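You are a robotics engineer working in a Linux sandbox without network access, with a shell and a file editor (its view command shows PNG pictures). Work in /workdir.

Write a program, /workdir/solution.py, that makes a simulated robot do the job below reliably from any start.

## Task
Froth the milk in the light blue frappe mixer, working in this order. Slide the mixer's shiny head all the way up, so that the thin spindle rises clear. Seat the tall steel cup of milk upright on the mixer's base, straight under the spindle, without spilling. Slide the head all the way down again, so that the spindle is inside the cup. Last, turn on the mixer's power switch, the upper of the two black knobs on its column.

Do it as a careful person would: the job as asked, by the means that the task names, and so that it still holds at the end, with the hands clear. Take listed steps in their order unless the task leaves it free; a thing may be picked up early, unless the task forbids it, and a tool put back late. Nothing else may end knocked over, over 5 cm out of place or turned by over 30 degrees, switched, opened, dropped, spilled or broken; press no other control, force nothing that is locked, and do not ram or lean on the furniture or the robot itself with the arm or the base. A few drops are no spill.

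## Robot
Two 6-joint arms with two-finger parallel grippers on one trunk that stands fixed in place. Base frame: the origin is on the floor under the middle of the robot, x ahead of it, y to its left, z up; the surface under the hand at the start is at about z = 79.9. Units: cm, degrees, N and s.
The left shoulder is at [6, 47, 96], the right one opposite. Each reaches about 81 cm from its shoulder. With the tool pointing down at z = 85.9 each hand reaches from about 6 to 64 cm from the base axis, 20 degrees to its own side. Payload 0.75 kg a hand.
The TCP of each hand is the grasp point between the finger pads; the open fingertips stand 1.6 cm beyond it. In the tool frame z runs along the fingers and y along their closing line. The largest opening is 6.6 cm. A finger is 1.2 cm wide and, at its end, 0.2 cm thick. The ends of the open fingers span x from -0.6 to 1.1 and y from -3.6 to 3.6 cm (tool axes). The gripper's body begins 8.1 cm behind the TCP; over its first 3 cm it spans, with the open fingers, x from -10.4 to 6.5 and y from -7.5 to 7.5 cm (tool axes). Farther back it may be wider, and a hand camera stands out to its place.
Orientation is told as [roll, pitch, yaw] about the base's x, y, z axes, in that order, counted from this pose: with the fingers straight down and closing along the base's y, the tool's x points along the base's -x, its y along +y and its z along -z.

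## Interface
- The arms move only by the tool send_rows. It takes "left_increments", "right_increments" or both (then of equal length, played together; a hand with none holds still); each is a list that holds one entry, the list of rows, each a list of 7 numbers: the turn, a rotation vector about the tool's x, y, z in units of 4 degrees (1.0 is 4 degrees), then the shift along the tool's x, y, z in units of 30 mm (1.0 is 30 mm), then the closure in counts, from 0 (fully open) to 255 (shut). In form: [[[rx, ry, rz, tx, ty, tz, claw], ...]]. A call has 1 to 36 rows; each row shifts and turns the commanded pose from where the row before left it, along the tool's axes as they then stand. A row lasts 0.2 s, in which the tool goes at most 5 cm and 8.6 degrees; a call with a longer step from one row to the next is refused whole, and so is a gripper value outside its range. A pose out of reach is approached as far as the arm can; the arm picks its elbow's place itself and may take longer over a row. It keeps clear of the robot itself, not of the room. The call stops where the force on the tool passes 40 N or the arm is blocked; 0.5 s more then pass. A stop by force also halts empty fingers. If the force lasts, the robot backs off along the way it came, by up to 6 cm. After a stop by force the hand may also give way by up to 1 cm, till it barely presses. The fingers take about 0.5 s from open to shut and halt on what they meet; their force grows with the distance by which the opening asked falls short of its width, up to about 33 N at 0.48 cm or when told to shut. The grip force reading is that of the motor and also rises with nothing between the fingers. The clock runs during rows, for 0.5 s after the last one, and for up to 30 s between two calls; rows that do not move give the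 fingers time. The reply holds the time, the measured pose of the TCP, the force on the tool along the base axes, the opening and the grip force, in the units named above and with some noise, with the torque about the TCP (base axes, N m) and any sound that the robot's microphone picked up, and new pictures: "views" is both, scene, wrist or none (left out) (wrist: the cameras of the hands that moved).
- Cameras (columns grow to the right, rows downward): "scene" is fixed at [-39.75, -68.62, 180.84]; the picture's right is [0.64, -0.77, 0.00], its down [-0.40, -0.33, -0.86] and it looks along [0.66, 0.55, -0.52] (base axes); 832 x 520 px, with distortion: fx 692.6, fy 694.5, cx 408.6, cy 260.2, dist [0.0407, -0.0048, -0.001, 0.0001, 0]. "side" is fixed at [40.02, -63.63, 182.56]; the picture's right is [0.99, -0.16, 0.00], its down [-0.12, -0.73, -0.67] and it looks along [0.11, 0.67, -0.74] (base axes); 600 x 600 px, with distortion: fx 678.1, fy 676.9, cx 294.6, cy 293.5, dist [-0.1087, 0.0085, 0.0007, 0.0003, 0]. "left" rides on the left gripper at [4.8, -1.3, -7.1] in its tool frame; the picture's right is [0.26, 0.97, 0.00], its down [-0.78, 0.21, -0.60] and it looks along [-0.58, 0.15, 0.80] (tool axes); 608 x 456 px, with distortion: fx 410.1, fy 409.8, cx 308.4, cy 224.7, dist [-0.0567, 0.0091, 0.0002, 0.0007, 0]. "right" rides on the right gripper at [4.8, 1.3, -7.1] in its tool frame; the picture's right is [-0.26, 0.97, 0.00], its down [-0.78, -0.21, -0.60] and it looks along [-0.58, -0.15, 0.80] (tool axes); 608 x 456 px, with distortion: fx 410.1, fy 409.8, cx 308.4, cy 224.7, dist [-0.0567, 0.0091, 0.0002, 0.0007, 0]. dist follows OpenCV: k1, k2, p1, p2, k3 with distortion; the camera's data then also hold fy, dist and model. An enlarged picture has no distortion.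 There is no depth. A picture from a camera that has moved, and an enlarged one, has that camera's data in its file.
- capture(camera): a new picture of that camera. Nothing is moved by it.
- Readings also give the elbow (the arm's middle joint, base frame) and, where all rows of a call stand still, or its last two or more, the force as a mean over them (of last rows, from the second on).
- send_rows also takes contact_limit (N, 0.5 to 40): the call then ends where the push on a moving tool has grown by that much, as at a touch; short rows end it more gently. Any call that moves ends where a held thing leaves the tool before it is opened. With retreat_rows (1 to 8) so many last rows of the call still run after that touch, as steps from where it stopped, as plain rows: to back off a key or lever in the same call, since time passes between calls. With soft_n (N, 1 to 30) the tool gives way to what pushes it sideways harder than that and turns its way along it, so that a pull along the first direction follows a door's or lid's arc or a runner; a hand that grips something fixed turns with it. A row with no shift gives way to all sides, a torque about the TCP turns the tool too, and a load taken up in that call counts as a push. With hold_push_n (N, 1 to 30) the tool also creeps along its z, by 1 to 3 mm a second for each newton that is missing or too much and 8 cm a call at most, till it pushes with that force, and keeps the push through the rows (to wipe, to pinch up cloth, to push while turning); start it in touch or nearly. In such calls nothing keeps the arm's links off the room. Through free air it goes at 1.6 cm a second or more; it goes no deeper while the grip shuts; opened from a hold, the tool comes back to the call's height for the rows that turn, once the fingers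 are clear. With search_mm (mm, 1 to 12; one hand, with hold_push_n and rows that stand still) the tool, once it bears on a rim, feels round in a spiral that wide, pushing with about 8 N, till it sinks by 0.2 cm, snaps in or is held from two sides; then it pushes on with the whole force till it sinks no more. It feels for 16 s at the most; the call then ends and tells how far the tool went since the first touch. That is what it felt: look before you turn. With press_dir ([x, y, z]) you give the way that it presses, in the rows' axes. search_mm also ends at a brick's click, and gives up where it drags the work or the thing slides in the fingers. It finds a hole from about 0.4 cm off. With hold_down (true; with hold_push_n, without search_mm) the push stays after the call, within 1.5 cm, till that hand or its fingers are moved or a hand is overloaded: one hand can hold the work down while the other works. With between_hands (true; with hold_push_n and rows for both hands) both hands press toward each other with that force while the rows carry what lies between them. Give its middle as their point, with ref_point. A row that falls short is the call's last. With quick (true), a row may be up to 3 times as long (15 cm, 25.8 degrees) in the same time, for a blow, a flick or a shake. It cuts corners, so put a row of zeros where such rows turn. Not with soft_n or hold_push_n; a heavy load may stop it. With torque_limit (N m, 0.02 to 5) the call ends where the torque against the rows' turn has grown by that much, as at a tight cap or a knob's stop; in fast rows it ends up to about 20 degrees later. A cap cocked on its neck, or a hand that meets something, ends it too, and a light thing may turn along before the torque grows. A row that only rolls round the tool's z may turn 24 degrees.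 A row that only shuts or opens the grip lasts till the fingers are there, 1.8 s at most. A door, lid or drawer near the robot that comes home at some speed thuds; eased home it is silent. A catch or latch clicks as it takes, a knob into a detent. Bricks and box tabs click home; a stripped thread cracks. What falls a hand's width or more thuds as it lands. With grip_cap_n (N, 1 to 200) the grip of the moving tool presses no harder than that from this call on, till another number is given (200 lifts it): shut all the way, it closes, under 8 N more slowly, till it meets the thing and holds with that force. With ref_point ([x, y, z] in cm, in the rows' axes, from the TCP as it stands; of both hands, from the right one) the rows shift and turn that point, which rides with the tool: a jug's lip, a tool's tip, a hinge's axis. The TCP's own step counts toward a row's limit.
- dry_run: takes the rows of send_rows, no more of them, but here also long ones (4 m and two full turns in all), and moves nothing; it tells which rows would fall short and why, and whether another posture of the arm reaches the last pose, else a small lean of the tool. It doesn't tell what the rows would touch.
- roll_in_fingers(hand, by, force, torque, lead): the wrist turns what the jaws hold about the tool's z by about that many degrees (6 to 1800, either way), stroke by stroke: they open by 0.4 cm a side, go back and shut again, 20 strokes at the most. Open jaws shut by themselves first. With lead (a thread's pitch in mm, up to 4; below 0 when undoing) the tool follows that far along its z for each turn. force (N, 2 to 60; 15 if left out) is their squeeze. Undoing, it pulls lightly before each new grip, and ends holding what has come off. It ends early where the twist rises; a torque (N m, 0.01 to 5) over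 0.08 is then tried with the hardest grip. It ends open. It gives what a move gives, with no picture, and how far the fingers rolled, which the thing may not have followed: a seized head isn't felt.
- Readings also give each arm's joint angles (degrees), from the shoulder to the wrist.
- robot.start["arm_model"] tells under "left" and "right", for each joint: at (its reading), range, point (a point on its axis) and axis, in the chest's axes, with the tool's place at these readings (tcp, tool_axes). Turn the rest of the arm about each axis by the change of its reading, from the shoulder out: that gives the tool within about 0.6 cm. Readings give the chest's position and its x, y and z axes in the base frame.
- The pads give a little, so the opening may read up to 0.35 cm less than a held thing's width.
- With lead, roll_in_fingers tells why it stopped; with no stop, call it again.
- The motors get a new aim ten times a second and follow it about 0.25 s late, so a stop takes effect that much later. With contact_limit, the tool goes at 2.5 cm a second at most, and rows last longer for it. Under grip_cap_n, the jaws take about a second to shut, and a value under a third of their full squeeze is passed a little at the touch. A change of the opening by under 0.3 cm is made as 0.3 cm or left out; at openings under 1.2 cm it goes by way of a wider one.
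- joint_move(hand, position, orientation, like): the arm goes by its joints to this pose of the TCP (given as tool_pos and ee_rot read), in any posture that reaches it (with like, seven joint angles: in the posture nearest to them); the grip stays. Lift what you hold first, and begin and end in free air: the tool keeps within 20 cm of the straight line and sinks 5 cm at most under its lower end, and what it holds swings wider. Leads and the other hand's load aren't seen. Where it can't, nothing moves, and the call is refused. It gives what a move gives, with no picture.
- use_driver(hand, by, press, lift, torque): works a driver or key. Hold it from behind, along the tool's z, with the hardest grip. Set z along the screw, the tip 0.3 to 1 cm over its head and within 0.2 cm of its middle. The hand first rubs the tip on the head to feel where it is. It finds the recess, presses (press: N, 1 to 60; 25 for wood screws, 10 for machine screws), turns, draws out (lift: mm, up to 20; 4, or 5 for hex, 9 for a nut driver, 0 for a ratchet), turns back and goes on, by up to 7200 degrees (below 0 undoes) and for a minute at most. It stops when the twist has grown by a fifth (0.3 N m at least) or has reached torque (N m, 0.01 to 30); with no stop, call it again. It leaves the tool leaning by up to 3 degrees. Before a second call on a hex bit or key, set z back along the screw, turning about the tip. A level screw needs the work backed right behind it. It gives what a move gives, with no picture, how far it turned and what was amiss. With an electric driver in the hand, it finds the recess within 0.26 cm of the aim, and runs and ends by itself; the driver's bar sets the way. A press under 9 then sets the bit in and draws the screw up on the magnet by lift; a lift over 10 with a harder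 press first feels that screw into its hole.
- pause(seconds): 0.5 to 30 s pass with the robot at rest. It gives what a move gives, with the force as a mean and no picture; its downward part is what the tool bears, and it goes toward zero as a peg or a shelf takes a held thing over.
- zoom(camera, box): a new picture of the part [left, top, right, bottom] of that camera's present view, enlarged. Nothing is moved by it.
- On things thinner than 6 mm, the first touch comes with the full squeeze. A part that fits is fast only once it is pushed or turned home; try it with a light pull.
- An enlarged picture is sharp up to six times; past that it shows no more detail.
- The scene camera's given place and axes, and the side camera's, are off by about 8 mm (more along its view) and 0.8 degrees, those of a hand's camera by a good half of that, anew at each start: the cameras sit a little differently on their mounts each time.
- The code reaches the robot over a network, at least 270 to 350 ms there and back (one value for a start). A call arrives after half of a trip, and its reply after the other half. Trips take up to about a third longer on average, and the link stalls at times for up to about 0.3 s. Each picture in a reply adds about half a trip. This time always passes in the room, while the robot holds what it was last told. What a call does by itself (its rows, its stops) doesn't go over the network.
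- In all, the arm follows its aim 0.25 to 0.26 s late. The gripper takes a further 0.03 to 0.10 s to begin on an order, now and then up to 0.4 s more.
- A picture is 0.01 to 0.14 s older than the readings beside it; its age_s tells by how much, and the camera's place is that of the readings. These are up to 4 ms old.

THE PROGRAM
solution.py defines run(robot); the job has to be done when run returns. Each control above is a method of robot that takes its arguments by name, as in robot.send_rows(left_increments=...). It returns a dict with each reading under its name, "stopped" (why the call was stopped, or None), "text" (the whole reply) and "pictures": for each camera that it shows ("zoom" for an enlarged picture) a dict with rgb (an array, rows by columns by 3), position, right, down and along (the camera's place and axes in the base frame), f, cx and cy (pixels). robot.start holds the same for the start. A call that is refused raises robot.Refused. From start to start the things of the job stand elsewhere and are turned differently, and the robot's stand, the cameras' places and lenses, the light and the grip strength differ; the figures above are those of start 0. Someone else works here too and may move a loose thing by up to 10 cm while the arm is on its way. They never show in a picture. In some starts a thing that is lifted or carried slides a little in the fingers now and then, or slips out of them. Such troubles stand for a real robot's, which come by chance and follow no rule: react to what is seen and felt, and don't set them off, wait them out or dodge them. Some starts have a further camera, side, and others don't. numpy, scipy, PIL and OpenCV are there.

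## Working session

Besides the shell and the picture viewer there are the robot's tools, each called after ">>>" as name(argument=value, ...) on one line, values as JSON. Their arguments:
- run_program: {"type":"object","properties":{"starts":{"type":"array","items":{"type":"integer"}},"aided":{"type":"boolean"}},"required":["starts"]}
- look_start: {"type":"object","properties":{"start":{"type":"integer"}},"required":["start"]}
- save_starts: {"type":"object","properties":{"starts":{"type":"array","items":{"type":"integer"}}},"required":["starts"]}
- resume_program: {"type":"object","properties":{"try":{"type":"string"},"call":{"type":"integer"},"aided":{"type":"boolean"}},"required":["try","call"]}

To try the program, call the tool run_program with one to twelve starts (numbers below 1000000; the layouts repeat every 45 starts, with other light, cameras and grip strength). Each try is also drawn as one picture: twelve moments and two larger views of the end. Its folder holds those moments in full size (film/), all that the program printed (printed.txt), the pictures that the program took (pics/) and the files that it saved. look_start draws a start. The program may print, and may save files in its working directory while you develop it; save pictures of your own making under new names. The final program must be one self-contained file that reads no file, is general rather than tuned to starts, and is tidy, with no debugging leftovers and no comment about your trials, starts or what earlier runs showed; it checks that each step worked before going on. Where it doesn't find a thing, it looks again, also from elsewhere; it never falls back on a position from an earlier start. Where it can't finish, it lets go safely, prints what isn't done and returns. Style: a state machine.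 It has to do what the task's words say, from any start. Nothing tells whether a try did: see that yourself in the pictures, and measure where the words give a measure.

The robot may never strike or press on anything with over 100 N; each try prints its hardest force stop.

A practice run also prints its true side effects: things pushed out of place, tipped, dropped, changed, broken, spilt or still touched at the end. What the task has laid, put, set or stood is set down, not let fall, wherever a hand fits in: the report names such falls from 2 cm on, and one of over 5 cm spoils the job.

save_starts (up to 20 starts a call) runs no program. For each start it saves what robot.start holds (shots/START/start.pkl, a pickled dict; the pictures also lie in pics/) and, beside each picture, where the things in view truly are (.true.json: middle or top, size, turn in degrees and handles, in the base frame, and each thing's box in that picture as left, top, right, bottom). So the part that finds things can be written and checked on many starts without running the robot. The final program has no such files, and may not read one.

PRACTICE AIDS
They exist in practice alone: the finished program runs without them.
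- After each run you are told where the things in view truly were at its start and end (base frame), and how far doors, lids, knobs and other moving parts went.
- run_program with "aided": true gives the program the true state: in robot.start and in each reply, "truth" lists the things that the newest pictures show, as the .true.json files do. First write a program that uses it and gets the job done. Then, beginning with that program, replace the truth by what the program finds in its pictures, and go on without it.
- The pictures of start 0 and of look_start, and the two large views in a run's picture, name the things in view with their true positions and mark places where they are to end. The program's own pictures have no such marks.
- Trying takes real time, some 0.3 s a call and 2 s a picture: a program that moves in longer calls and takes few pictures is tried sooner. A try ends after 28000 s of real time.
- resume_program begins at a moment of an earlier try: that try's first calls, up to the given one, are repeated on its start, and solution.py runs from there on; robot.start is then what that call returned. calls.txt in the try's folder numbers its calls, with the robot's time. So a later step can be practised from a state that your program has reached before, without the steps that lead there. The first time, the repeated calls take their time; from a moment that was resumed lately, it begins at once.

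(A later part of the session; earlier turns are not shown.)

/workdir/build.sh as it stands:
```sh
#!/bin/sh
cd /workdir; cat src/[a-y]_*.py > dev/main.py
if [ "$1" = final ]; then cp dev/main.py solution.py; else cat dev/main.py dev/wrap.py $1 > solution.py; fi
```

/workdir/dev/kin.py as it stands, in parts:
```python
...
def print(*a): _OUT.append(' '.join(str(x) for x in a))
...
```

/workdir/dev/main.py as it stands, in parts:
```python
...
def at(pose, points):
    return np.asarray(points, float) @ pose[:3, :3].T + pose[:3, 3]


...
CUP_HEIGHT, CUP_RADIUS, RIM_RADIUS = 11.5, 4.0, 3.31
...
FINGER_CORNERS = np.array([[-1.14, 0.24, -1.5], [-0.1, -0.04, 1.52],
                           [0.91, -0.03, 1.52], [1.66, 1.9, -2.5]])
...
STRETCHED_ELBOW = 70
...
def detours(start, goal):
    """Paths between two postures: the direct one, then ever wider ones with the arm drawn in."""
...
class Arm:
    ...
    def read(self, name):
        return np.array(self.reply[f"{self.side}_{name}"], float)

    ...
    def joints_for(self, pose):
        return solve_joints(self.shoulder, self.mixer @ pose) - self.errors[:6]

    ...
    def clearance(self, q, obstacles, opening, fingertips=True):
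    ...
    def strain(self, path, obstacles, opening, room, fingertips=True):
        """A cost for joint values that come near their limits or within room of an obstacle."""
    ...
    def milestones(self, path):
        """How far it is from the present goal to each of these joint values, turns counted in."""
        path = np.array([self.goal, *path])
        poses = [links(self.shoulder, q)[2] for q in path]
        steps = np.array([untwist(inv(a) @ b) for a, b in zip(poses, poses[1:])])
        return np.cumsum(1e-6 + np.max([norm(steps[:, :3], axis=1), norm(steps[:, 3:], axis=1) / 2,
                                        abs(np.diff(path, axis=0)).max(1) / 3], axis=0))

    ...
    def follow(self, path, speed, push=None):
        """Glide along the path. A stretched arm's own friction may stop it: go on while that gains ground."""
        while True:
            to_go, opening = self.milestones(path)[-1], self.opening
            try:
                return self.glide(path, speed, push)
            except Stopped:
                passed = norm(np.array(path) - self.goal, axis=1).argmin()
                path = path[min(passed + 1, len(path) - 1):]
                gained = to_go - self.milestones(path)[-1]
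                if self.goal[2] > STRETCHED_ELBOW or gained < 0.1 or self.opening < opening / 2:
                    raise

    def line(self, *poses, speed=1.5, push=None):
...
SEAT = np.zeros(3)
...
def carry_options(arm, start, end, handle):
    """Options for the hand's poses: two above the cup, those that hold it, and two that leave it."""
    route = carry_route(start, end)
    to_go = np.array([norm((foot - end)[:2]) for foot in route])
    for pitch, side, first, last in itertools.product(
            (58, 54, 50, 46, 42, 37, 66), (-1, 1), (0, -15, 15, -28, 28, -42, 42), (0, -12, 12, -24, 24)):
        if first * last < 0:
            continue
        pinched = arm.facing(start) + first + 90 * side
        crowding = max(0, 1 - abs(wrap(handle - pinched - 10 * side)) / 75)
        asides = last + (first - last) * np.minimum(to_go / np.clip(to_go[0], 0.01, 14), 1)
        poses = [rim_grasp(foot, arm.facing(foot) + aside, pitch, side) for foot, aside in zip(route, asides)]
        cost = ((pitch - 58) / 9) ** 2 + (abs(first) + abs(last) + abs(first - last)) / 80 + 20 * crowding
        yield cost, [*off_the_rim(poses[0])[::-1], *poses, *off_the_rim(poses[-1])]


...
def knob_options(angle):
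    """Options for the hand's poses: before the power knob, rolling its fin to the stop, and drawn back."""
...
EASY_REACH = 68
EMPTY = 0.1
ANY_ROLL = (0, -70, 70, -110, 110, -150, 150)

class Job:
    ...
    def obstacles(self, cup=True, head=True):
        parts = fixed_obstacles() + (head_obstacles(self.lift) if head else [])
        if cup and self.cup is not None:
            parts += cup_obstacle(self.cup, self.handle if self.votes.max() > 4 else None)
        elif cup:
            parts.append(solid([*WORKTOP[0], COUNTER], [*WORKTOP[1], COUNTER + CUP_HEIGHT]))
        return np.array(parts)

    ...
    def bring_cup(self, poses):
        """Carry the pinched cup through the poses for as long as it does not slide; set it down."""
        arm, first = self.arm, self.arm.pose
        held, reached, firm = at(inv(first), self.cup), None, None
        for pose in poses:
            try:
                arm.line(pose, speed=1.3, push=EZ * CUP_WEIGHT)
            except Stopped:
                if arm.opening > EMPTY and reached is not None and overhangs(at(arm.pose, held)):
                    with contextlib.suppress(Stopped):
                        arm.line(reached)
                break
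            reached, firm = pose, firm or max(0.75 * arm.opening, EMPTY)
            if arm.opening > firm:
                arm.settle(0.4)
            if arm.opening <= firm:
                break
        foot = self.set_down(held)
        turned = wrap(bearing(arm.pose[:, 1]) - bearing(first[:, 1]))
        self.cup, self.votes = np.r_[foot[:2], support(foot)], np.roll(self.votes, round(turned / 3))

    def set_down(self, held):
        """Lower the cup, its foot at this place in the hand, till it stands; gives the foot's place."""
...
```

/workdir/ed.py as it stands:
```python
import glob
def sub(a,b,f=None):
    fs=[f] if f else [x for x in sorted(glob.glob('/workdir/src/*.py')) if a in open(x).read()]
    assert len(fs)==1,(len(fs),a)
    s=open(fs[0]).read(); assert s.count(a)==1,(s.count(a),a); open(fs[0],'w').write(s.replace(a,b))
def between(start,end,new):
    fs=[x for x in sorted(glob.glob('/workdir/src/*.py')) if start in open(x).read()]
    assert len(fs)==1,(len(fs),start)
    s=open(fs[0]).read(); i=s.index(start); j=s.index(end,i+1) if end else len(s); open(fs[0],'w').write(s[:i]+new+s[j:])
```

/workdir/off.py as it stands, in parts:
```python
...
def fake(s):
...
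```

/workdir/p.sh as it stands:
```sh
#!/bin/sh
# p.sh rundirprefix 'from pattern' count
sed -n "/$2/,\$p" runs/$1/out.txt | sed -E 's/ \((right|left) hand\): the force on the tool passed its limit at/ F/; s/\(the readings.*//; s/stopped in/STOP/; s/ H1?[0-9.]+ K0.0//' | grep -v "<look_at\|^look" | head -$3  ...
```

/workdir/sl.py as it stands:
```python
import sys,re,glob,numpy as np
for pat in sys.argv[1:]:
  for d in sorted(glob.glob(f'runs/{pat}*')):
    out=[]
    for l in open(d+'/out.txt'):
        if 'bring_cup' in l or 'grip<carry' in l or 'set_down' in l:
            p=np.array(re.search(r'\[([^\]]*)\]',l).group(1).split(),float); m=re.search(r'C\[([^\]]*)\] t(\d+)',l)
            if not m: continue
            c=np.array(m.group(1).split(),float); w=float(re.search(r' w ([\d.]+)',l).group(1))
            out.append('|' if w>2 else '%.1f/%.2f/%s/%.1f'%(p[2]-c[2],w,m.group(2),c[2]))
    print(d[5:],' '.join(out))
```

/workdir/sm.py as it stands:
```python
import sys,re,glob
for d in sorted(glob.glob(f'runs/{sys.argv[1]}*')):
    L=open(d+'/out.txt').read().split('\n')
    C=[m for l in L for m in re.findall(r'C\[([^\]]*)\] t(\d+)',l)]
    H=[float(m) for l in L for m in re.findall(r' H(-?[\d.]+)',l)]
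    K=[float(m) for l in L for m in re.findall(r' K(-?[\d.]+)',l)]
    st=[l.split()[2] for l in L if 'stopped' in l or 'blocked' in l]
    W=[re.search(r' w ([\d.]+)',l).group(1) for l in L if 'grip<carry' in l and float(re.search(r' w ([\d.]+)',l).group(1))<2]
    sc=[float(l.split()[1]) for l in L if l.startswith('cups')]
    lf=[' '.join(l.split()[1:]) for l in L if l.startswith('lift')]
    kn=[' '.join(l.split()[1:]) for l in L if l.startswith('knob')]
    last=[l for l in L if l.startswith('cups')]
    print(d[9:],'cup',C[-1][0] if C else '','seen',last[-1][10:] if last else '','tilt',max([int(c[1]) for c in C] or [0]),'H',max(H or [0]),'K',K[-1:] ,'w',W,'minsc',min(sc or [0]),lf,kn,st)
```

```bash
cd /workdir; python3 sm.py 027; python3 sl.py 027; ./p.sh 027_start22 "== SEAT_CUP -> LOWER" 40 | tail -12; grep -B1 -A2 "stopped in" runs/027_start15/out.txt | cut -c1-170
```

```text
start14 cup 0.5 0.2 0.  seen [0.38 0.07 0. ] tilt 9 H 12.0 K [90.0] w ['0.58', '0.64'] minsc 0.66 ['0.56 12.10', '0.48 0.05'] ['162 0', '134 88'] []
start15 cup 0.6 0.2 -0.  seen [0.53 0.17 0. ] tilt 6 H 12.0 K [89.6] w ['0.41'] minsc 0.2 ['0.57 12.10', '0.55 0.05'] ['153 0', '128 88'] ['line<switch_on', 'line<switch_on']
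start16 cup 0.1 0.2 0.  seen [0.04 0.04 0. ] tilt 13 H 12.0 K [90.0] w ['0.59', '0.71'] minsc 0.59 ['0.63 12.05', '0.59 0.00'] ['158 0', '143 90'] []
start19 cup 0. 0.2 -0.1 seen [-0.11 0.12 0. ] tilt 9 H 12.0 K [90.0] w ['0.6', '0.48'] minsc 0.52 ['0.62 12.05', '0.58 0.00'] ['176 -8', '177 88'] []
start20 cup -0. 0.2 -0.  seen [-0.06 0.11 0. ] tilt 7 H 12.0 K [90.0] w ['0.5'] minsc 0.65 ['0.58 12.05', '0.56 -0.10'] ['165 0', '149 90'] []
start21 cup 0.2 0. 0.  seen [0.19 -0.07 0. ] tilt 12 H 12.0 K [89.5] w ['0.6', '0.53'] minsc 0.46 ['0.60 12.10', '0.57 0.00'] ['172 0', '158 88'] []
start22 cup 0.4 -0.3 -0.  seen [0.19 -0.27 0. ] tilt 19 H 12.0 K [0.0] w ['0.67', '0.48', '0.58'] minsc 0.36 ['0.61 12.05', '0.58 0.05'] ['163 -2'] ['line<set_down']
start3 cup -0. 0.4 0.  seen [-0.06 0.25 0. ] tilt 14 H 12.0 K [90.0] w ['0.51', '0.65'] minsc 0.5 ['0.60 12.00', '0.57 0.00'] ['150 -6', '157 92'] []
027_start14 | 10.9/0.58/3/-2.8 10.8/0.58/4/-1.5 10.6/0.54/4/-1.2 10.6/0.54/5/-2.6 10.6/0.54/4/-2.6 | | 11.0/0.64/3/-2.9 10.8/0.48/8/-1.6 10.7/0.48/8/-1.2 10.8/0.48/8/1.0 10.7/0.48/8/1.1 10.6/0.48/9/0.6 10.6/0.48/9/0.6 |
027_start15 | 11.2/0.41/5/-2.6 11.2/0.41/5/-1.2 11.2/0.41/5/-1.1 11.1/0.41/5/-1.0 11.2/0.41/5/1.4 11.2/0.41/6/1.2 11.1/0.41/6/0.5 11.1/0.41/6/0.8 |
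027_start16 | 10.9/0.59/2/-2.9 10.8/0.44/13/-1.6 10.8/0.44/13/-1.5 11.0/0.44/13/-1.8 10.8/0.44/13/-2.2 10.8/0.46/13/-2.2 10.8/0.46/13/-2.2 | | 11.0/0.71/1/-2.9 10.5/0.48/12/-1.5 10.5/0.48/12/-1.0 10.5/0.48/12/-0.4 10.5/0.48/13/-0.7 10.5/0.48/12/0.8 10.6/0.48/12/1.6 10.5/0.48/13/1.8 10.5/0.48/13/1.5 10.4/0.46/13/1.1 10.4/0.48/13/1.0 10.5/0.48/13/1.0 |
027_start19 | 11.0/0.60/4/-2.7 10.9/0.51/8/-1.6 10.9/0.51/9/-0.9 11.4/0.46/7/-1.9 11.4/0.46/8/-2.5 11.3/0.46/8/-2.5 11.3/0.46/7/-2.5 | | 11.1/0.48/8/-2.7 11.1/0.48/7/-1.9 10.9/0.48/8/-1.2 11.1/0.48/8/-1.0 11.0/0.48/8/1.3 10.8/0.48/8/1.8 10.9/0.48/8/1.2 10.8/0.48/8/0.8 11.0/0.48/8/0.4 10.9/0.48/8/0.4 |
027_start20 | 11.0/0.50/7/-2.3 11.2/0.50/6/-1.5 11.1/0.50/7/-1.2 11.2/0.50/6/1.2 11.3/0.50/7/1.2 11.2/0.50/7/0.5 11.1/0.50/7/0.7 |
027_start21 | 11.2/0.60/2/-2.8 11.2/0.47/11/-1.7 11.1/0.47/11/-1.2 11.3/0.47/11/-1.5 11.3/0.45/12/-2.4 11.3/0.45/12/-2.4 11.3/0.47/12/-2.4 | | 11.4/0.53/2/-2.9 10.9/0.45/7/-1.2 11.0/0.45/7/-0.8 11.0/0.45/7/1.2 11.0/0.45/8/1.5 11.0/0.45/8/0.6 11.0/0.45/8/0.8 |
027_start22 | 11.0/0.67/1/-3.0 10.7/0.64/4/-1.2 12.8/0.26/7/-2.8 12.7/0.26/11/-2.7 12.2/0.29/14/-2.5 11.9/0.35/17/-2.5 11.8/0.38/19/-2.4 12.0/0.35/17/-2.5 | | 11.0/0.48/4/-2.7 10.8/0.45/7/-1.4 10.8/0.45/7/-1.4 12.4/0.26/3/-0.5 12.4/0.26/3/-2.9 12.4/0.26/4/-2.9 12.4/0.26/4/-2.9 | | 11.2/0.58/2/-2.9 11.0/0.58/4/-1.5 11.1/0.58/4/-1.7 11.0/0.58/4/1.0 11.0/0.58/4/1.0 11.0/0.58/5/0.3 11.0/0.54/5/0.3 |
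027_start3 | 11.4/0.51/2/-2.8 11.3/0.48/5/-2.0 11.4/0.48/5/-1.2 11.3/0.48/5/-0.9 11.4/0.48/5/-1.4 11.3/0.48/5/-1.4 11.4/0.48/5/-2.6 11.4/0.48/5/-2.7 11.3/0.48/5/-2.6 | | 10.7/0.65/5/-2.6 10.6/0.65/5/-1.7 10.6/0.65/5/-1.2 10.6/0.65/5/-1.2 10.6/0.51/11/1.5 10.6/0.51/11/1.6 10.7/0.44/13/1.1 10.6/0.48/13/1.1 10.5/0.48/14/1.2 |
289.6 r pull_bar<slide_head [-9.3 -0.1 24.7] e [0.3 -0.2 2.1] F [-6 -8 20] w 1.38 q [49 35 53 -2 33 -53] C[0.4 -0.3 -0. ] t0 h-38
291.6 r pull_bar<slide_head [-9.2 -0.1 24.7] e [0.3 -0.1 2.1] F [0 -6 22] w 1.38 q [49 35 53 -3 33 -51] C[0.4 -0.3 -0. ] t0 h-38
293.7 r pull_bar<slide_head [-9.2 -0.1 24.7] e [0.3 -0.1 2.1] F [8 7 26] w 1.41 q [49 35 53 -2 34 -51] C[0.4 -0.3 -0. ] t0 h-38
295.8 r pull_bar<slide_head [-9.2 -0.1 24.7] e [0.3 -0.1 2.1] F [-7 -11 18] w 1.41 q [49 35 53 -3 34 -50] C[0.4 -0.3 -0. ] t0 h-38
297.6 r relax<slide_head [-9.2 -0.1 24.7] e [-0. 0. 0.] F [11 13 1] w 1.41 q [49 35 53 -4 34 -50] C[0.4 -0.3 -0. ] t0 h-38
299.3 r grip<slide_head [-9.3 -0.2 24.3] e [-0.1 -0.1 -0.4] F [4 4 -2] w 4.42 q [49 35 53 -4 34 -49] C[0.4 -0.3 -0. ] t0 h-38
301.8 r line<slide_head [-13.5 -4.5 28.5] e [-0.4 0.1 0.3] F [16 18 7] w 4.42 q [50 20 69 -5 32 -47] C[0.4 -0.3 -0. ] t0 h-38
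lift 0.58 0.05
== LOWER_HEAD -> SWITCH_ON
knob 163 -2
314.6 r grip<switch_on [-7. -13.8 23.2] e [-0.3 -0. -0.1] F [-17 -16 -10] w 2.59 q [43 26 62 -19 54 31] C[0.4 -0.3 -0. ] t0 h-38
322.6 r travel<withdraw [-29.7 -51.9 32.8] e [-0.3 0.2 0. ] F [-10 1 -9] w 2.59 q [0 -20 91 0 109 0] C[0.4 -0.3 -0. ] t0 h-38
224.4 r line<switch_on [5. -10.8 24. ] e [0.1 -0.1 0. ] F [-21 -14 -4] w 2.59 q [34 35 58 -31 24 36] C[0.6 0.2 -0. ] t0 h83 H0.0 K0.0
227.2 r line<switch_on [7. -10.1 23.2] e [0. 0. 0.] F [12 12 9] w 2.59 q [34 41 50 -28 27 33] C[0.6 0.2 -0. ] t0 h83 H0.0 K0.1 stopped in row 9 (right hand): the force on
228.9 r line<switch_on [7. -10.1 23.2] e [0. 0. 0.] F [7 8 7] w 2.63 q [33 41 50 -27 27 33] C[0.6 0.2 -0. ] t0 h83 H0.0 K0.4 stopped in row 4 (right hand): the force on t
230.6 r relax<switch_on [7. -10.1 23.2] e [-0. -0. -0.] F [-19 -11 -2] w 2.63 q [33 41 50 -26 27 31] C[0.6 0.2 -0. ] t0 h83 H0.0 K0.6
232.2 r grip<switch_on [6.9 -9.9 23.2] e [-0.1 0.2 -0. ] F [5 7 5] w 1.44 q [34 41 50 -27 27 33] C[0.6 0.2 -0. ] t0 h83 H0.0 K0.6
```

```bash
cd /workdir && cat off.py off3.py; grep "^look" runs/027_start22/out.txt | tail -1
```

```text
import sys,pickle,json,glob; sys.path.insert(0,'dev')
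from main import *
np.set_printoptions(suppress=True,linewidth=200,precision=2)
def fake(s):
    T={}
    for f in glob.glob(f'shots/{s}/**/*.true.json',recursive=True):
        d=json.load(open(f)); d=d if isinstance(d,list) else d['things']
        for t in d: T[t['name']]=t
    d=np.array(T['power switch of the frappe mixer']['pivot'])-T['mixer head']['handles'][0]
    M=frame(turn(EZ,bearing(d)-bearing([18.7,-9.5])),T['mixer cup stand']['top'])
    class R: start=pickle.load(open(f'shots/{s}/start.pkl','rb'))
    j=Job(R)
    for a in j.arms:
        sign=1 if a.side=='right' else -1
        a.finger_mount=frame(turn(EZ, 90 + sign * 14.85) @ turn(EX, -36.65), (4.8, sign * 1.3, -7.1)); a.expect_mixer(M)
    c=T['tall mixer cup']; j.cup=at(inv(M),np.array(c['centre'])+1.65*heading(c.get('yaw',0))-5.75*EZ); j.cup[2]=-3
    j.votes[round((c.get('yaw',0)+180-bearing(M[:,0]))%360/3)%120]=9
    j.arm=j.nearest_arm(POWER_KNOB)
    return j
if __name__=='__main__':
  for s in range(45):
    j=fake(s); g=j.plan_bar_grasp(); a=j.arm
    q=np.array([a.joints_for(g(l)) for l in (0,1,11,12)])
    print(s,a.side[0],np.round(g.args),int(a.facing(BAR)),q[0].round(),q[3].round(),(q[1]-q[0])[:3],(q[3]-q[2])[:3])
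from off import *
for s in range(45):
    j=fake(s); j.cup=SEAT.copy(); a=j.arm
    p=a.choose(knob_options(0), j.obstacles(), FIN_OPENING, 1.5, fingertips=False)
    if not p: print(s,'none'); continue
    z=p[1][:3,2]
    print(s,a.side[0],int(a.distance(POWER_KNOB)),'y',round(bearing(z)),'p',round(np.degrees(np.arcsin(-z[2]))),'q2',round(a.joints_for(p[1])[2]),'c %.1f'%min(a.clearance(a.joints_for(x),j.obstacles(),2.6,False) for x in p),end=' | ')
look 19 r 7 dq [-0.4 0.1 0.1 1.3 1.5 -3. ] off [0.19 0.01 -0.02]
```

```bash
cd /workdir && cat > off4.py <<'EOF'
from off import *
j=fake(22); j.cup=SEAT.copy(); a=j.arm; j.votes[:]=0; j.votes[(-39//3)%120]=9
a.errors[:6]=[-0.4,0.1,0.1,1.3,1.5,-3]
ob=j.obstacles()
R=[]
for cost,p in knob_options(-2):
    Q=[a.joints_for(x) for x in p]; R.append((cost+a.strain(Q,ob,2.6,1.5,False),Q[0],Q[1],p[1][:3,2]))
R.sort(key=lambda r:r[0])
start=np.array([43,26,62,-19,54,31.])
for c,goal,q1,z in R[:6]:
    ends=[a.clearance(q,ob,2.6) for q in (start,goal)]; S=[]
    for path in detours(start,goal):
        growth=0.25*np.arange(-1,len(path)-1); wanted=np.minimum(np.minimum(ends[0]+growth,ends[1]+growth[::-1]),4)
        S.append(min(a.clearance(q,ob,2.6)-g for q,g in zip(path,wanted)))
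    print('%.1f'%c,goal.round(),q1.round(),z,np.round(ends,1),S[0],max(S))
EOF
python3 off4.py
```

```text
7.4 [  40.   35.   87. -156.   45.  -20.] [  38.   48.   59. -151.   31.  -28.] [0.9  0.4  0.17] [3.  2.3] -5.158324414384626 -3.922570737631122
8.4 [  40.   32.   87. -151.   38.  -25.] [  38.   47.   59. -144.   25.  -35.] [0.91 0.41 0.09] [3.  2.2] -4.674151538965297 -3.218287394178748
8.7 [  40.   30.   86. -144.   30.  -31.] [  38.   45.   58. -131.   19.  -47.] [ 0.91  0.41 -0.  ] [3.  2.2] -4.08853154685283 -3.0197746549829825
9.1 [  38.   31.   89. -161.   36.  -16.] [  36.   46.   61. -155.   23.  -24.] [0.88 0.47 0.09] [3.  1.2] -5.538597847354999 -3.0197746549829825
9.3 [  38.   34.   89. -164.   44.  -13.] [  36.   48.   61. -161.   29.  -18.] [0.87 0.46 0.17] [3.  1.3] -6.046338951060849 -3.468788369321509
9.4 [  40.   28.   84. -133.   23.  -43.] [  38.   44.   56. -111.   15.  -67.] [ 0.91  0.41 -0.09] [3.  2.2] -3.4065031279894304 -3.0197746549829825
```

```bash
cd /workdir && sed -i "s/    class R: start=pickle.load(open(f'shots\/{s}\/start.pkl','rb'))/    class R: start=pickle.load(open(f'shots\/{s}\/start.pkl','rb')); Refused=KeyboardInterrupt; pause=lambda **k:0/" off.py && wc -l src/*; time python3 sim.py 0 45; time python3 sim.py 45 180
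```

```text
   89 src/a_geometry.py
  100 src/b_shapes.py
  321 src/c_vision.py
  349 src/d_arm.py
  150 src/e_plans.py
  396 src/f_job.py
 1405 total
5 cup [ 8. 19.] h324 l42r54 q2 43 2s [] 
6 cup [-13.  17.] h84 l54 q2 55 1s ['look_at 0.5'] 
24 cup [-16.  11.] h207 l54 q2 54 1s ['look_at 0.5'] 
41 cup [-7. 20.] h351 l46r50 q2 45 2s [] 
45 of 45
51 cup [-8. 15.] h91 l54 q2 55 1s ['look_at 0.5'] 
55 cup [ 2. 20.] h78 None q2 0 1s [] Could not put the cup on the base: the cup is out of reach. Not done: 
64 cup [ 3. 20.] h23 l37r54 q2 44 3s [] 
66 cup [ 7. 18.] h170 l46r50 q2 44 2s [] 
69 cup [-22.   8.] h311 r54 q2 57 1s ['look_at 0.5'] 
71 cup [-12.  31.] h273 l66r50 q2 61 2s ['carry_cup -0.4', 'look_at -0.1'] 
82 cup [ 9. 26.] h78 None q2 0 1s [] Could not put the cup on the base: the cup is out of reach. Not done: 
93 cup [12. 14.] h165 None q2 0 1s [] Could not put the cup on the base: the cup is out of reach. Not done: 
96 cup [-14.   9.] h197 l54 q2 54 1s ['look_at 0.5'] 
100 cup [ 1. 22.] h103 l37r54 q2 31 1s [] 
102 cup [ 8. 31.] h296 None q2 0 1s [] Could not put the cup on the base: the cup is out of reach. Not done: 
114 cup [-17.   7.] h156 r54 q2 57 1s ['look_at 0.5'] 
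125 cup [ 3. 18.] h140 l42r54 q2 43 2s [] 
127 cup [ 4. 27.] h107 l42r54 q2 37 2s [] 
131 cup [-12.  14.] h191 r46 q2 51 1s ['look_at -0.1'] 
138 cup [12. 18.] h129 l42r54 q2 29 3s [] 
140 cup [ 7. 15.] h217 l42r54 q2 39 1s [] 
141 cup [-13.   7.] h0 l54 q2 55 1s ['look_at 0.5'] 
147 cup [13. 25.] h227 None q2 0 1s [] Could not put the cup on the base: the cup is out of reach. Not done: 
159 cup [-14.   4.] h129 r54 q2 58 1s ['look_at 0.5'] 
176 cup [-4. 18.] h335 l37r50 q2 36 2s [] 
130 of 135
real	0m40.438s
user	1m17.995s
sys	0m0.121s

real	1m58.530s
user	3m53.021s
sys	0m0.240s
```

```bash
cd /workdir && cat > mv.py <<'EOF'
import sys,re,glob,numpy as np
for pat in sys.argv[1:]:
  for d in sorted(glob.glob(f'runs/{pat}*')):
    last=None; held=False
    try: L=open(d+'/out.txt').read().split('\n')
    except: continue
    for l in L:
        m=re.search(r'C\[([^\]]*)\] t(\d+)',l)
        if not m: continue
        c=np.array(m.group(1).split(),float)
        if last is not None and np.linalg.norm(c-last)>1.5 and not any(k in l for k in ('bring_cup','set_down','line<seat','settle<seat','grip<carry')): print(d,last,c,l[:60])
        last=c
EOF
python3 mv.py 018 019 020 025 027
```

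```text
(no output)
```

```bash
cd /workdir && python3 - <<'EOF'
from ed import *
sub('''                gained = to_go - self.milestones(path)[-1]
                if self.goal[2] > STRETCHED_ELBOW or gained < 0.1 or self.opening < opening / 2:
                    raise
''','''                left = self.milestones(path)[-1]
                if self.goal[2] > STRETCHED_ELBOW or left > to_go - 0.1 or self.opening < opening / 2:
                    raise
                if left < 0.5:
                    return None
''')
sub("(58, 54, 50, 46, 42, 37, 66)","(58, 54, 50, 46, 42, 37, 31, 66)")
sub('''        foot = self.set_down(held)
        turned''','''        if arm.opening < RIM_EDGE:
            held = at(inv(first), [*self.cup[:2], at(first, FINGER_CORNERS[2])[2] + 0.4 - CUP_HEIGHT])
        foot = self.set_down(held)
        turned''')
sub("EMPTY = 0.1\n","EMPTY, RIM_EDGE = 0.1, 0.3\n")
EOF
./build.sh; for d in runs/027*; do echo -n "${d:9}: "; grep "^cups\|== FIND_CUP\|== CARRY" $d/out.txt | awk '{printf "%s ", ($1=="cups")?$2:"|"}'; ls $d/pics | grep -c side; done; python3 sim.py 45 180 | grep -v look_at
```

```text
start14: 0.66 0.87 | 0.75 0.78 | 0.71 0.68 | 0.78 0.66 4
start15: 0.44 0.36 0.27 0.20 0.69 0.85 | 0.80 0.71 | 0.78 0.64 4
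start16: 0.60 0.84 | 0.81 0.59 | 0.78 0.63 | 0.81 0.70 4
start19: 0.52 0.77 | 0.79 0.79 | 0.79 0.60 | 0.81 0.72 4
start20: 0.65 0.75 | 0.77 0.77 | 0.83 0.67 4
start21: 0.46 0.68 | 0.76 0.59 | 0.72 0.74 | 0.80 0.70 4
start22: 0.48 0.45 0.39 0.36 0.72 0.86 | 0.70 0.69 | 0.65 0.70 | 0.74 0.70 | 0.78 0.67 4
start3: 0.50 0.67 | 0.79 0.67 | 0.74 0.64 | 0.79 0.69 4
55 cup [ 2. 20.] h78 l31r54 q2 29 2s [] 
64 cup [ 3. 20.] h23 l37r54 q2 44 3s [] 
66 cup [ 7. 18.] h170 l46r50 q2 44 2s [] 
82 cup [ 9. 26.] h78 None q2 0 1s [] Could not put the cup on the base: the cup is out of reach. Not done: 
93 cup [12. 14.] h165 l31r54 q2 40 3s [] 
100 cup [ 1. 22.] h103 l37r54 q2 31 1s [] 
102 cup [ 8. 31.] h296 l31r54 q2 34 2s [] 
125 cup [ 3. 18.] h140 l42r54 q2 43 2s [] 
127 cup [ 4. 27.] h107 l42r54 q2 37 2s [] 
138 cup [12. 18.] h129 l31r54 q2 40 3s [] 
140 cup [ 7. 15.] h217 l42r54 q2 39 1s [] 
147 cup [13. 25.] h227 None q2 0 1s [] Could not put the cup on the base: the cup is out of reach. Not done: 
176 cup [-4. 18.] h335 l37r50 q2 36 2s [] 
133 of 135
```

>>> run_program(starts=[22,68,114,160,206,252,298,344,390,436,482,528], aided=true)

```text
start 22: the program ran to its end; ended at 304 s after 120 calls; force stops 0; side effects: none; picture: runs/028_start22/film.png
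truly, at the start (base frame, cm): mixer head middle [62.5, 3.8, 107.1], slid to 12.0 (shut 0.0, open 12.0); tall mixer cup middle [42.0, 36.8, 85.9], turned 125.0 degrees; mixer cup stand top [61.5, 3.8, 83.2], turned -92.0 degrees; power switch of the frappe mixer middle [70.0, -6.0, 105.7], turned to 0.0 degrees (shut 0.0, open 90.0); sparkling water key middle [49.2, -38.7, 114.7], slid to -0.0 (shut 0.0, open 0.4); juicer cover middle [52.4, 60.0, 117.6], turned to 0.0 degrees (shut 0.0, open 95.0); power switch of the orange juicer middle [51.0, 46.3, 132.2], turned to 90.0 degrees (shut 0.0, open 90.0); still water key middle [49.6, -28.7, 114.7], slid to -0.0 (shut 0.0, open 0.4); juicer start key middle [52.2, 57.3, 132.2], slid to -0.0 (shut 0.0, open 0.4); power switch of the cream whipper middle [49.3, -69.2, 100.2], turned to 90.0 degrees (shut 0.0, open 90.0); cream key middle [49.4, -82.2, 108.7], slid to -0.0 (shut 0.0, open 0.4)
truly, at the end (base frame, cm): mixer head middle [62.5, 3.8, 107.1], slid to 12.0 (shut 0.0, open 12.0); tall mixer cup middle [63.1, 2.7, 88.9], turned 141.0 degrees; mixer cup stand top [61.5, 3.8, 83.2], turned -92.0 degrees; power switch of the frappe mixer middle [70.0, -6.0, 105.7], turned to 90.0 degrees (shut 0.0, open 90.0); sparkling water key middle [49.2, -38.7, 114.7], slid to -0.0 (shut 0.0, open 0.4); juicer cover middle [52.4, 60.0, 117.6], turned to 0.0 degrees (shut 0.0, open 95.0); power switch of the orange juicer middle [51.0, 46.3, 132.2], turned to 90.0 degrees (shut 0.0, open 90.0); still water key middle [49.6, -28.7, 114.7], slid to -0.0 (shut 0.0, open 0.4); juicer start key middle [52.2, 57.3, 132.2], slid to -0.0 (shut 0.0, open 0.4); power switch of the cream whipper middle [49.3, -69.2, 100.2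], turned to 90.0 degrees (shut 0.0, open 90.0); cream key middle [49.4, -82.2, 108.7], slid to -0.0 (shut 0.0, open 0.4)
truly, parts that move: mixer head slides from 0 (shut) to 120 (open) mm: 120 at the start, -0 to 120 on the way, 120 at the end; power switch of the frappe mixer turns from 0 (shut) to 90 (open) degrees: 0 at the start, 0 to 90 on the way, 90 at the end; sparkling water key slides from 0 (shut) to 4 (open) mm: -0 at the start, -0 to -0 on the way, -0 at the end; juicer cover turns from 0 (shut) to 95 (open) degrees: 0 at the start, 0 to 0 on the way, 0 at the end; power switch of the orange juicer turns from 0 (shut) to 90 (open) degrees: 90 at the start, 90 to 90 on the way, 90 at the end; still water key slides from 0 (shut) to 4 (open) mm: -0 at the start, -0 to -0 on the way, -0 at the end; juicer start key slides from 0 (shut) to 4 (open) mm: -0 at the start, -0 to -0 on the way, -0 at the end; power switch of the cream whipper turns from 0 (shut) to 90 (open) degrees: 90 at the start, 90 to 90 on the way, 90 at the end
Done: the cup is seated, the head is down and the power is on.
[1, 1, 1, 1, 2, 1, 2, 1, 0] stops 0

start 68: the program ran to its end; ended at 295 s after 125 calls; force stops 0; side effects: none; picture: runs/028_start68/film.png
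truly, at the start (base frame, cm): mixer head middle [65.9, -10.7, 106.6], slid to 12.0 (shut 0.0, open 12.0); tall mixer cup middle [49.5, 15.1, 85.5], turned 175.0 degrees; mixer cup stand top [64.9, -10.7, 82.7], turned -93.0 degrees; power switch of the frappe mixer middle [73.2, -20.7, 105.2], turned to 0.0 degrees (shut 0.0, open 90.0); sparkling water key middle [51.9, -53.0, 114.2], slid to -0.0 (shut 0.0, open 0.4); still water key middle [52.5, -43.0, 114.2], slid to -0.0 (shut 0.0, open 0.4); juicer cover middle [56.8, 45.7, 117.2], turned to 0.0 degrees (shut 0.0, open 95.0); juicer start key middle [56.7, 42.9, 131.7], slid to -0.0 (shut 0.0, open 0.4); power switch of the orange juicer middle [55.3, 32.0, 131.7], turned to 90.0 degrees (shut 0.0, open 90.0); right squeezing drum middle [66.4, 38.3, 118.7], turned to -0.0 degrees (shut 0.0, open 360.0); left squeezing drum middle [67.2, 52.3, 118.7], turned to -0.0 degrees (shut 0.0, open 360.0); soda gas valve middle [66.0, -64.8, 113.7], turned to 0.0 degrees (shut 0.0, open 180.0); white-lidded ginseng canister middle [40.2, 77.0, 87.9], turned -93.0 degrees; peel drawer middle [63.8, 55.5, 88.2], slid to 0.0 (shut 0.0, open 11.0)
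truly, at the end (base frame, cm): mixer head middle [65.9, -10.7, 106.6], slid to 12.0 (shut 0.0, open 12.0); tall mixer cup middle [66.6, -11.1, 88.5], turned 155.0 degrees; mixer cup stand top [64.9, -10.7, 82.7], turned -93.0 degrees; power switch of the frappe mixer middle [73.2, -20.7, 105.2], turned to 89.6 degrees (shut 0.0, open 90.0); sparkling water key middle [51.9, -53.0, 114.2], slid to -0.0 (shut 0.0, open 0.4); still water key middle [52.5, -43.0, 114.2], slid to -0.0 (shut 0.0, open 0.4); juicer cover middle [56.8, 45.7, 117.2], turned to 0.0 degrees (shut 0.0, open 95.0); juicer start key middle [56.7, 42.9, 131.7], slid to -0.0 (shut 0.0, open 0.4); power switch of the orange juicer middle [55.3, 32.0, 131.7], turned to 90.0 degrees (shut 0.0, open 90.0); right squeezing drum middle [66.4, 38.3, 118.7], turned to -0.0 degrees (shut 0.0, open 360.0); left squeezing drum middle [67.2, 52.3, 118.7], turned to -0.0 degrees (shut 0.0, open 360.0); soda gas valve middle [66.0, -64.8, 113.7], turned to 0.0 degrees (shut 0.0, open 180.0); white-lidded ginseng canister middle [40.2, 77.0, 87.9], turned -93.0 degrees; peel drawer middle [63.8, 55.5, 88.2], slid to 0.0 (shut 0.0, open 11.0); power switch of the cream whipper middle [51.4, -83.5, 99.7], turned to 90.0 degrees (shut 0.0, open 90.0)
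truly, parts that move: mixer head slides from 0 (shut) to 120 (open) mm: 120 at the start, -0 to 120 on the way, 120 at the end; power switch of the frappe mixer turns from 0 (shut) to 90 (open) degrees: 0 at the start, 0 to 90 on the way, 89.6 at the end; sparkling water key slides from 0 (shut) to 4 (open) mm: -0 at the start, -0 to -0 on the way, -0 at the end; still water key slides from 0 (shut) to 4 (open) mm: -0 at the start, -0 to -0 on the way, -0 at the end; juicer cover turns from 0 (shut) to 95 (open) degrees: 0 at the start, 0 to 0 on the way, 0 at the end; juicer start key slides from 0 (shut) to 4 (open) mm: -0 at the start, -0 to -0 on the way, -0 at the end; power switch of the orange juicer turns from 0 (shut) to 90 (open) degrees: 90 at the start, 90 to 90 on the way, 90 at the end; right squeezing drum turns from 0 (shut) to 360 (open) degrees: -0 at the start, -0 to -0 on the way, -0 at the end
Done: the cup is seated, the head is down and the power is on.
[1, 1, 1, 2, 2, 1, 2, 1, 0] stops 0

start 114: the program ran to its end; ended at 282 s after 116 calls; force stops 0; side effects: none; picture: runs/028_start114/film.png
truly, at the start (base frame, cm): mixer head middle [61.9, -0.7, 107.6], slid to 12.0 (shut 0.0, open 12.0); tall mixer cup middle [42.9, 8.6, 86.5], turned 29.0 degrees; mixer cup stand top [61.0, -0.7, 83.7], turned -87.0 degrees; power switch of the frappe mixer middle [70.2, -9.8, 106.2], turned to 0.0 degrees (shut 0.0, open 90.0); juicer cover middle [46.9, 54.4, 118.2], turned to 0.0 degrees (shut 0.0, open 95.0); sparkling water key middle [52.5, -44.2, 115.2], slid to -0.0 (shut 0.0, open 0.4); juicer start key middle [47.0, 51.7, 132.7], slid to -0.0 (shut 0.0, open 0.4); power switch of the orange juicer middle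 [46.8, 40.6, 132.7], turned to 90.0 degrees (shut 0.0, open 90.0); still water key middle [52.0, -34.2, 115.2], slid to -0.0 (shut 0.0, open 0.4); peel drawer middle [52.8, 65.0, 89.2], slid to 0.0 (shut 0.0, open 11.0); power switch of the cream whipper middle [55.2, -74.6, 100.7], turned to 90.0 degrees (shut 0.0, open 90.0)
truly, at the end (base frame, cm): mixer head middle [61.9, -0.7, 107.6], slid to 12.0 (shut 0.0, open 12.0); tall mixer cup middle [59.8, -2.0, 89.5], turned 31.0 degrees; mixer cup stand top [61.0, -0.7, 83.7], turned -87.0 degrees; power switch of the frappe mixer middle [70.2, -9.8, 106.2], turned to 90.0 degrees (shut 0.0, open 90.0); juicer cover middle [46.9, 54.4, 118.2], turned to 0.0 degrees (shut 0.0, open 95.0); sparkling water key middle [52.5, -44.2, 115.2], slid to -0.0 (shut 0.0, open 0.4); juicer start key middle [47.0, 51.7, 132.7], slid to -0.0 (shut 0.0, open 0.4); power switch of the orange juicer middle [46.8, 40.6, 132.7], turned to 90.0 degrees (shut 0.0, open 90.0); still water key middle [52.0, -34.2, 115.2], slid to -0.0 (shut 0.0, open 0.4); peel drawer middle [52.8, 65.0, 89.2], slid to 0.0 (shut 0.0, open 11.0); power switch of the cream whipper middle [55.2, -74.6, 100.7], turned to 90.0 degrees (shut 0.0, open 90.0)
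truly, parts that move: mixer head slides from 0 (shut) to 120 (open) mm: 120 at the start, -0 to 120 on the way, 120 at the end; power switch of the frappe mixer turns from 0 (shut) to 90 (open) degrees: 0 at the start, 0 to 90 on the way, 90 at the end; juicer cover turns from 0 (shut) to 95 (open) degrees: 0 at the start, 0 to 0 on the way, 0 at the end; sparkling water key slides from 0 (shut) to 4 (open) mm: -0 at the start, -0 to -0 on the way, -0 at the end; juicer start key slides from 0 (shut) to 4 (open) mm: -0 at the start, -0 to -0 on the way, -0 at the end; power switch of the orange juicer turns from 0 (shut) to 90 (open) degrees: 90 at the start, 90 to 90 on the way, 90 at the end; still water key slides from 0 (shut) to 4 (open) mm: -0 at the start, -0 to -0 on the way, -0 at the end; peel drawer slides from 0 (shut) to 110 (open) mm: 0 at the start, 0 to 0 on the way, 0 at the end
Done: the cup is seated, the head is down and the power is on.
[1, 1, 1, 1, 2, 1, 2, 1, 0] stops 0

start 160: the program ran to its end; ended at 259 s after 107 calls; force stops 0; side effects: none; picture: runs/028_start160/film.png
truly, at the start (base frame, cm): mixer head middle [64.5, -6.3, 107.4], slid to 12.0 (shut 0.0, open 12.0); tall mixer cup middle [41.3, 9.7, 86.3], turned -13.0 degrees; mixer cup stand top [63.6, -6.3, 83.6], turned -88.0 degrees; power switch of the frappe mixer middle [72.8, -15.4, 106.1], turned to 0.0 degrees (shut 0.0, open 90.0); juicer cover middle [49.7, 48.9, 118.0], turned to 0.0 degrees (shut 0.0, open 95.0); sparkling water key middle [54.9, -49.7, 115.1], slid to -0.0 (shut 0.0, open 0.4); still water key middle [54.5, -39.7, 115.1], slid to -0.0 (shut 0.0, open 0.4); juicer start key middle [49.8, 46.2, 132.6], slid to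 -0.0 (shut 0.0, open 0.4); power switch of the orange juicer middle [49.5, 35.1, 132.6], turned to 90.0 degrees (shut 0.0, open 90.0); right squeezing drum middle [60.0, 42.6, 119.6], turned to -0.0 degrees (shut 0.0, open 360.0); left squeezing drum middle [59.4, 56.6, 119.6], turned to -0.0 degrees (shut 0.0, open 360.0); peel drawer middle [55.6, 59.4, 89.0], slid to 0.0 (shut 0.0, open 11.0); white-lidded ginseng canister middle [29.9, 78.3, 88.8], turned -88.0 degrees
truly, at the end (base frame, cm): mixer head middle [64.5, -6.3, 107.4], slid to 12.0 (shut 0.0, open 12.0); tall mixer cup middle [62.7, -5.0, 89.3], turned -48.0 degrees; mixer cup stand top [63.6, -6.3, 83.6], turned -88.0 degrees; power switch of the frappe mixer middle [72.8, -15.4, 106.1], turned to 89.4 degrees (shut 0.0, open 90.0); juicer cover middle [49.7, 48.9, 118.0], turned to 0.0 degrees (shut 0.0, open 95.0); sparkling water key middle [54.9, -49.7, 115.1], slid to -0.0 (shut 0.0, open 0.4); still water key middle [54.5, -39.7, 115.1], slid to -0.0 (shut 0.0, open 0.4); juicer start key middle [49.8, 46.2, 132.6], slid to -0.0 (shut 0.0, open 0.4); power switch of the orange juicer middle [49.5, 35.1, 132.6], turned to 90.0 degrees (shut 0.0, open 90.0); right squeezing drum middle [60.0, 42.6, 119.6], turned to -0.0 degrees (shut 0.0, open 360.0); left squeezing drum middle [59.4, 56.6, 119.6], turned to -0.0 degrees (shut 0.0, open 360.0); peel drawer middle [55.6, 59.4, 89.0], slid to 0.0 (shut 0.0, open 11.0); white-lidded ginseng canister middle [29.9, 78.3, 88.8], turned -88.0 degrees
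truly, parts that move: mixer head slides from 0 (shut) to 120 (open) mm: 120 at the start, -0 to 120 on the way, 120 at the end; power switch of the frappe mixer turns from 0 (shut) to 90 (open) degrees: 0 at the start, 0 to 90 on the way, 89.4 at the end; juicer cover turns from 0 (shut) to 95 (open) degrees: 0 at the start, 0 to 0 on the way, 0 at the end; sparkling water key slides from 0 (shut) to 4 (open) mm: -0 at the start, -0 to -0 on the way, -0 at the end; still water key slides from 0 (shut) to 4 (open) mm: -0 at the start, -0 to -0 on the way, -0 at the end; juicer start key slides from 0 (shut) to 4 (open) mm: -0 at the start, -0 to -0 on the way, -0 at the end; power switch of the orange juicer turns from 0 (shut) to 90 (open) degrees: 90 at the start, 90 to 90 on the way, 90 at the end; right squeezing drum turns from 0 (shut) to 360 (open) degrees: -0 at the start, -0 to -0 on the way, -0 at the end
Done: the cup is seated, the head is down and the power is on.
[1, 1, 1, 1, 2, 1, 2, 1, 0] stops 0

start 206: the program ran to its end; ended at 339 s after 147 calls; force stops 0; side effects: none; picture: runs/028_start206/film.png
truly, at the start (base frame, cm): mixer head middle [70.5, -14.5, 106.7], slid to 12.0 (shut 0.0, open 12.0); tall mixer cup middle [56.6, 7.9, 85.5], turned 161.0 degrees; mixer cup stand top [69.6, -14.6, 82.8], turned -84.0 degrees; power switch of the frappe mixer middle [79.3, -23.2, 105.3], turned to 0.0 degrees (shut 0.0, open 90.0); juicer cover middle [52.6, 39.7, 117.2], turned to 0.0 degrees (shut 0.0, open 95.0); juicer start key middle [52.9, 37.0, 131.8], slid to -0.0 (shut 0.0, open 0.4); left squeezing drum middle [61.8, 48.0, 118.8], turned to -0.0 degrees (shut 0.0, open 360.0); still water key middle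 [62.4, -48.5, 114.3], slid to -0.0 (shut 0.0, open 0.4); white-lidded ginseng canister middle [31.2, 68.0, 88.0], turned -84.0 degrees; power switch of the orange juicer middle [53.2, 26.0, 131.8], turned to 90.0 degrees (shut 0.0, open 90.0); sparkling water key middle [63.4, -58.4, 114.3], slid to -0.0 (shut 0.0, open 0.4); right squeezing drum middle [63.2, 34.0, 118.8], turned to -0.0 degrees (shut 0.0, open 360.0); peel drawer middle [57.9, 50.6, 88.2], slid to 0.0 (shut 0.0, open 11.0); mixer rinse key middle [49.5, 81.4, 103.0], slid to -0.0 (shut 0.0, open 0.4)
truly, at the end (base frame, cm): mixer head middle [70.5, -14.5, 106.7], slid to 12.0 (shut 0.0, open 12.0); tall mixer cup middle [70.9, -15.7, 88.5], turned 137.0 degrees; mixer cup stand top [69.6, -14.6, 82.8], turned -84.0 degrees; power switch of the frappe mixer middle [79.3, -23.2, 105.3], turned to 90.0 degrees (shut 0.0, open 90.0); juicer cover middle [52.6, 39.7, 117.2], turned to 0.0 degrees (shut 0.0, open 95.0); juicer start key middle [52.9, 37.0, 131.8], slid to -0.0 (shut 0.0, open 0.4); left squeezing drum middle [61.8, 48.0, 118.8], turned to -0.0 degrees (shut 0.0, open 360.0); still water key middle [62.4, -48.5, 114.3], slid to -0.0 (shut 0.0, open 0.4); power switch of the orange juicer middle [53.2, 26.0, 131.8], turned to 90.0 degrees (shut 0.0, open 90.0); white-lidded ginseng canister middle [31.2, 68.0, 88.0], turned -84.0 degrees; sparkling water key middle [63.4, -58.4, 114.3], slid to -0.0 (shut 0.0, open 0.4); right squeezing drum middle [63.2, 34.0, 118.8], turned to -0.0 degrees (shut 0.0, open 360.0); peel drawer middle [57.9, 50.6, 88.2], slid to 0.0 (shut 0.0, open 11.0); mixer rinse key middle [49.5, 81.4, 103.0], slid to -0.0 (shut 0.0, open 0.4)
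truly, parts that move: mixer head slides from 0 (shut) to 120 (open) mm: 120 at the start, -0 to 120 on the way, 120 at the end; power switch of the frappe mixer turns from 0 (shut) to 90 (open) degrees: 0 at the start, 0 to 90 on the way, 90 at the end; juicer cover turns from 0 (shut) to 95 (open) degrees: 0 at the start, 0 to 0 on the way, 0 at the end; juicer start key slides from 0 (shut) to 4 (open) mm: -0 at the start, -0 to -0 on the way, -0 at the end; left squeezing drum turns from 0 (shut) to 360 (open) degrees: -0 at the start, -0 to -0 on the way, -0 at the end; still water key slides from 0 (shut) to 4 (open) mm: -0 at the start, -0 to -0 on the way, -0 at the end; power switch of the orange juicer turns from 0 (shut) to 90 (open) degrees: 90 at the start, 90 to 90 on the way, 90 at the end; sparkling water key slides from 0 (shut) to 4 (open) mm: -0 at the start, -0 to -0 on the way, -0 at the end
Done: the cup is seated, the head is down and the power is on.
[1, 1, 1, 3, 2, 1, 2, 1, 0] stops 0

start 252: the program ran to its end; ended at 312 s after 126 calls; force stops 1, the hardest at 40 N; side effects: none; picture: runs/028_start252/film.png
truly, at the start (base frame, cm): mixer head middle [68.2, -4.6, 106.4], slid to 12.0 (shut 0.0, open 12.0); tall mixer cup middle [42.9, 19.8, 85.2], turned -50.0 degrees; mixer cup stand top [67.2, -4.5, 82.5], turned -96.0 degrees; power switch of the frappe mixer middle [74.9, -15.0, 105.0], turned to 0.0 degrees (shut 0.0, open 90.0); sparkling water key middle [51.9, -46.1, 114.0], slid to -0.0 (shut 0.0, open 0.4); still water key middle [53.0, -36.1, 114.0], slid to -0.0 (shut 0.0, open 0.4); juicer cover middle [62.1, 52.1, 116.9], turned to 0.0 degrees (shut 0.0, open 95.0); power switch of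 the orange juicer middle [59.8, 38.6, 131.5], turned to 90.0 degrees (shut 0.0, open 90.0); juicer start key middle [61.7, 49.4, 131.5], slid to -0.0 (shut 0.0, open 0.4); power switch of the cream whipper middle [49.8, -76.5, 99.5], turned to 90.0 degrees (shut 0.0, open 90.0); right squeezing drum middle [71.2, 44.3, 118.5], turned to -0.0 degrees (shut 0.0, open 360.0)
truly, at the end (base frame, cm): mixer head middle [68.2, -4.6, 106.4], slid to 12.0 (shut 0.0, open 12.0); tall mixer cup middle [67.8, -3.0, 88.2], turned -100.0 degrees; mixer cup stand top [67.2, -4.5, 82.5], turned -96.0 degrees; power switch of the frappe mixer middle [74.9, -15.0, 105.0], turned to 90.0 degrees (shut 0.0, open 90.0); sparkling water key middle [51.9, -46.1, 114.0], slid to -0.0 (shut 0.0, open 0.4); still water key middle [53.0, -36.1, 114.0], slid to -0.0 (shut 0.0, open 0.4); juicer cover middle [62.1, 52.1, 116.9], turned to 0.0 degrees (shut 0.0, open 95.0); power switch of the orange juicer middle [59.8, 38.6, 131.5], turned to 90.0 degrees (shut 0.0, open 90.0); juicer start key middle [61.7, 49.4, 131.5], slid to -0.0 (shut 0.0, open 0.4); power switch of the cream whipper middle [49.8, -76.5, 99.5], turned to 90.0 degrees (shut 0.0, open 90.0); right squeezing drum middle [71.2, 44.3, 118.5], turned to -0.0 degrees (shut 0.0, open 360.0)
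truly, parts that move: mixer head slides from 0 (shut) to 120 (open) mm: 120 at the start, -0 to 120 on the way, 120 at the end; power switch of the frappe mixer turns from 0 (shut) to 90 (open) degrees: 0 at the start, 0 to 90 on the way, 90 at the end; sparkling water key slides from 0 (shut) to 4 (open) mm: -0 at the start, -0 to -0 on the way, -0 at the end; still water key slides from 0 (shut) to 4 (open) mm: -0 at the start, -0 to -0 on the way, -0 at the end; juicer cover turns from 0 (shut) to 95 (open) degrees: 0 at the start, 0 to 0 on the way, 0 at the end; power switch of the orange juicer turns from 0 (shut) to 90 (open) degrees: 90 at the start, 90 to 90 on the way, 90 at the end; juicer start key slides from 0 (shut) to 4 (open) mm: -0 at the start, -0 to -0 on the way, -0 at the end; power switch of the cream whipper turns from 0 (shut) to 90 (open) degrees: 90 at the start, 90 to 90 on the way, 90 at the end
Done: the cup is seated, the head is down and the power is on.
[1, 1, 1, 2, 2, 1, 2, 1, 0] stops 1

start 298: the program ran to its end; ended at 313 s after 135 calls; force stops 0; side effects: none; picture: runs/028_start298/film.png
truly, at the start (base frame, cm): mixer head middle [64.5, -9.5, 106.7], slid to 12.0 (shut 0.0, open 12.0); tall mixer cup middle [53.9, 16.0, 85.6], turned -172.0 degrees; mixer cup stand top [63.5, -9.5, 82.8], turned -92.0 degrees; power switch of the frappe mixer middle [72.0, -19.3, 105.3], turned to 0.0 degrees (shut 0.0, open 90.0); sparkling water key middle [51.6, -52.1, 114.3], slid to -0.0 (shut 0.0, open 0.4); still water key middle [51.9, -42.1, 114.3], slid to -0.0 (shut 0.0, open 0.4); juicer cover middle [53.9, 46.6, 117.3], turned to 0.0 degrees (shut 0.0, open 95.0); juicer start key middle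 [53.8, 43.9, 131.8], slid to -0.0 (shut 0.0, open 0.4); power switch of the orange juicer middle [52.7, 32.9, 131.8], turned to 90.0 degrees (shut 0.0, open 90.0); right squeezing drum middle [63.6, 39.5, 118.8], turned to -0.0 degrees (shut 0.0, open 360.0); white-lidded ginseng canister middle [36.4, 77.5, 88.0], turned -92.0 degrees; peel drawer middle [60.6, 56.7, 88.3], slid to 0.0 (shut 0.0, open 11.0); power switch of the cream whipper middle [51.9, -82.6, 99.8], turned to 90.0 degrees (shut 0.0, open 90.0)
truly, at the end (base frame, cm): mixer head middle [64.5, -9.5, 106.7], slid to 12.0 (shut 0.0, open 12.0); tall mixer cup middle [65.4, -9.4, 88.6], turned 179.0 degrees; mixer cup stand top [63.5, -9.5, 82.8], turned -92.0 degrees; power switch of the frappe mixer middle [72.0, -19.3, 105.3], turned to 90.0 degrees (shut 0.0, open 90.0); sparkling water key middle [51.6, -52.1, 114.3], slid to -0.0 (shut 0.0, open 0.4); still water key middle [51.9, -42.1, 114.3], slid to -0.0 (shut 0.0, open 0.4); juicer cover middle [53.9, 46.6, 117.3], turned to 0.0 degrees (shut 0.0, open 95.0); juicer start key middle [53.8, 43.9, 131.8], slid to -0.0 (shut 0.0, open 0.4); power switch of the orange juicer middle [52.7, 32.9, 131.8], turned to 90.0 degrees (shut 0.0, open 90.0); right squeezing drum middle [63.6, 39.5, 118.8], turned to -0.0 degrees (shut 0.0, open 360.0); white-lidded ginseng canister middle [36.4, 77.5, 88.0], turned -92.0 degrees; peel drawer middle [60.6, 56.7, 88.3], slid to 0.0 (shut 0.0, open 11.0); power switch of the cream whipper middle [51.9, -82.6, 99.8], turned to 90.0 degrees (shut 0.0, open 90.0)
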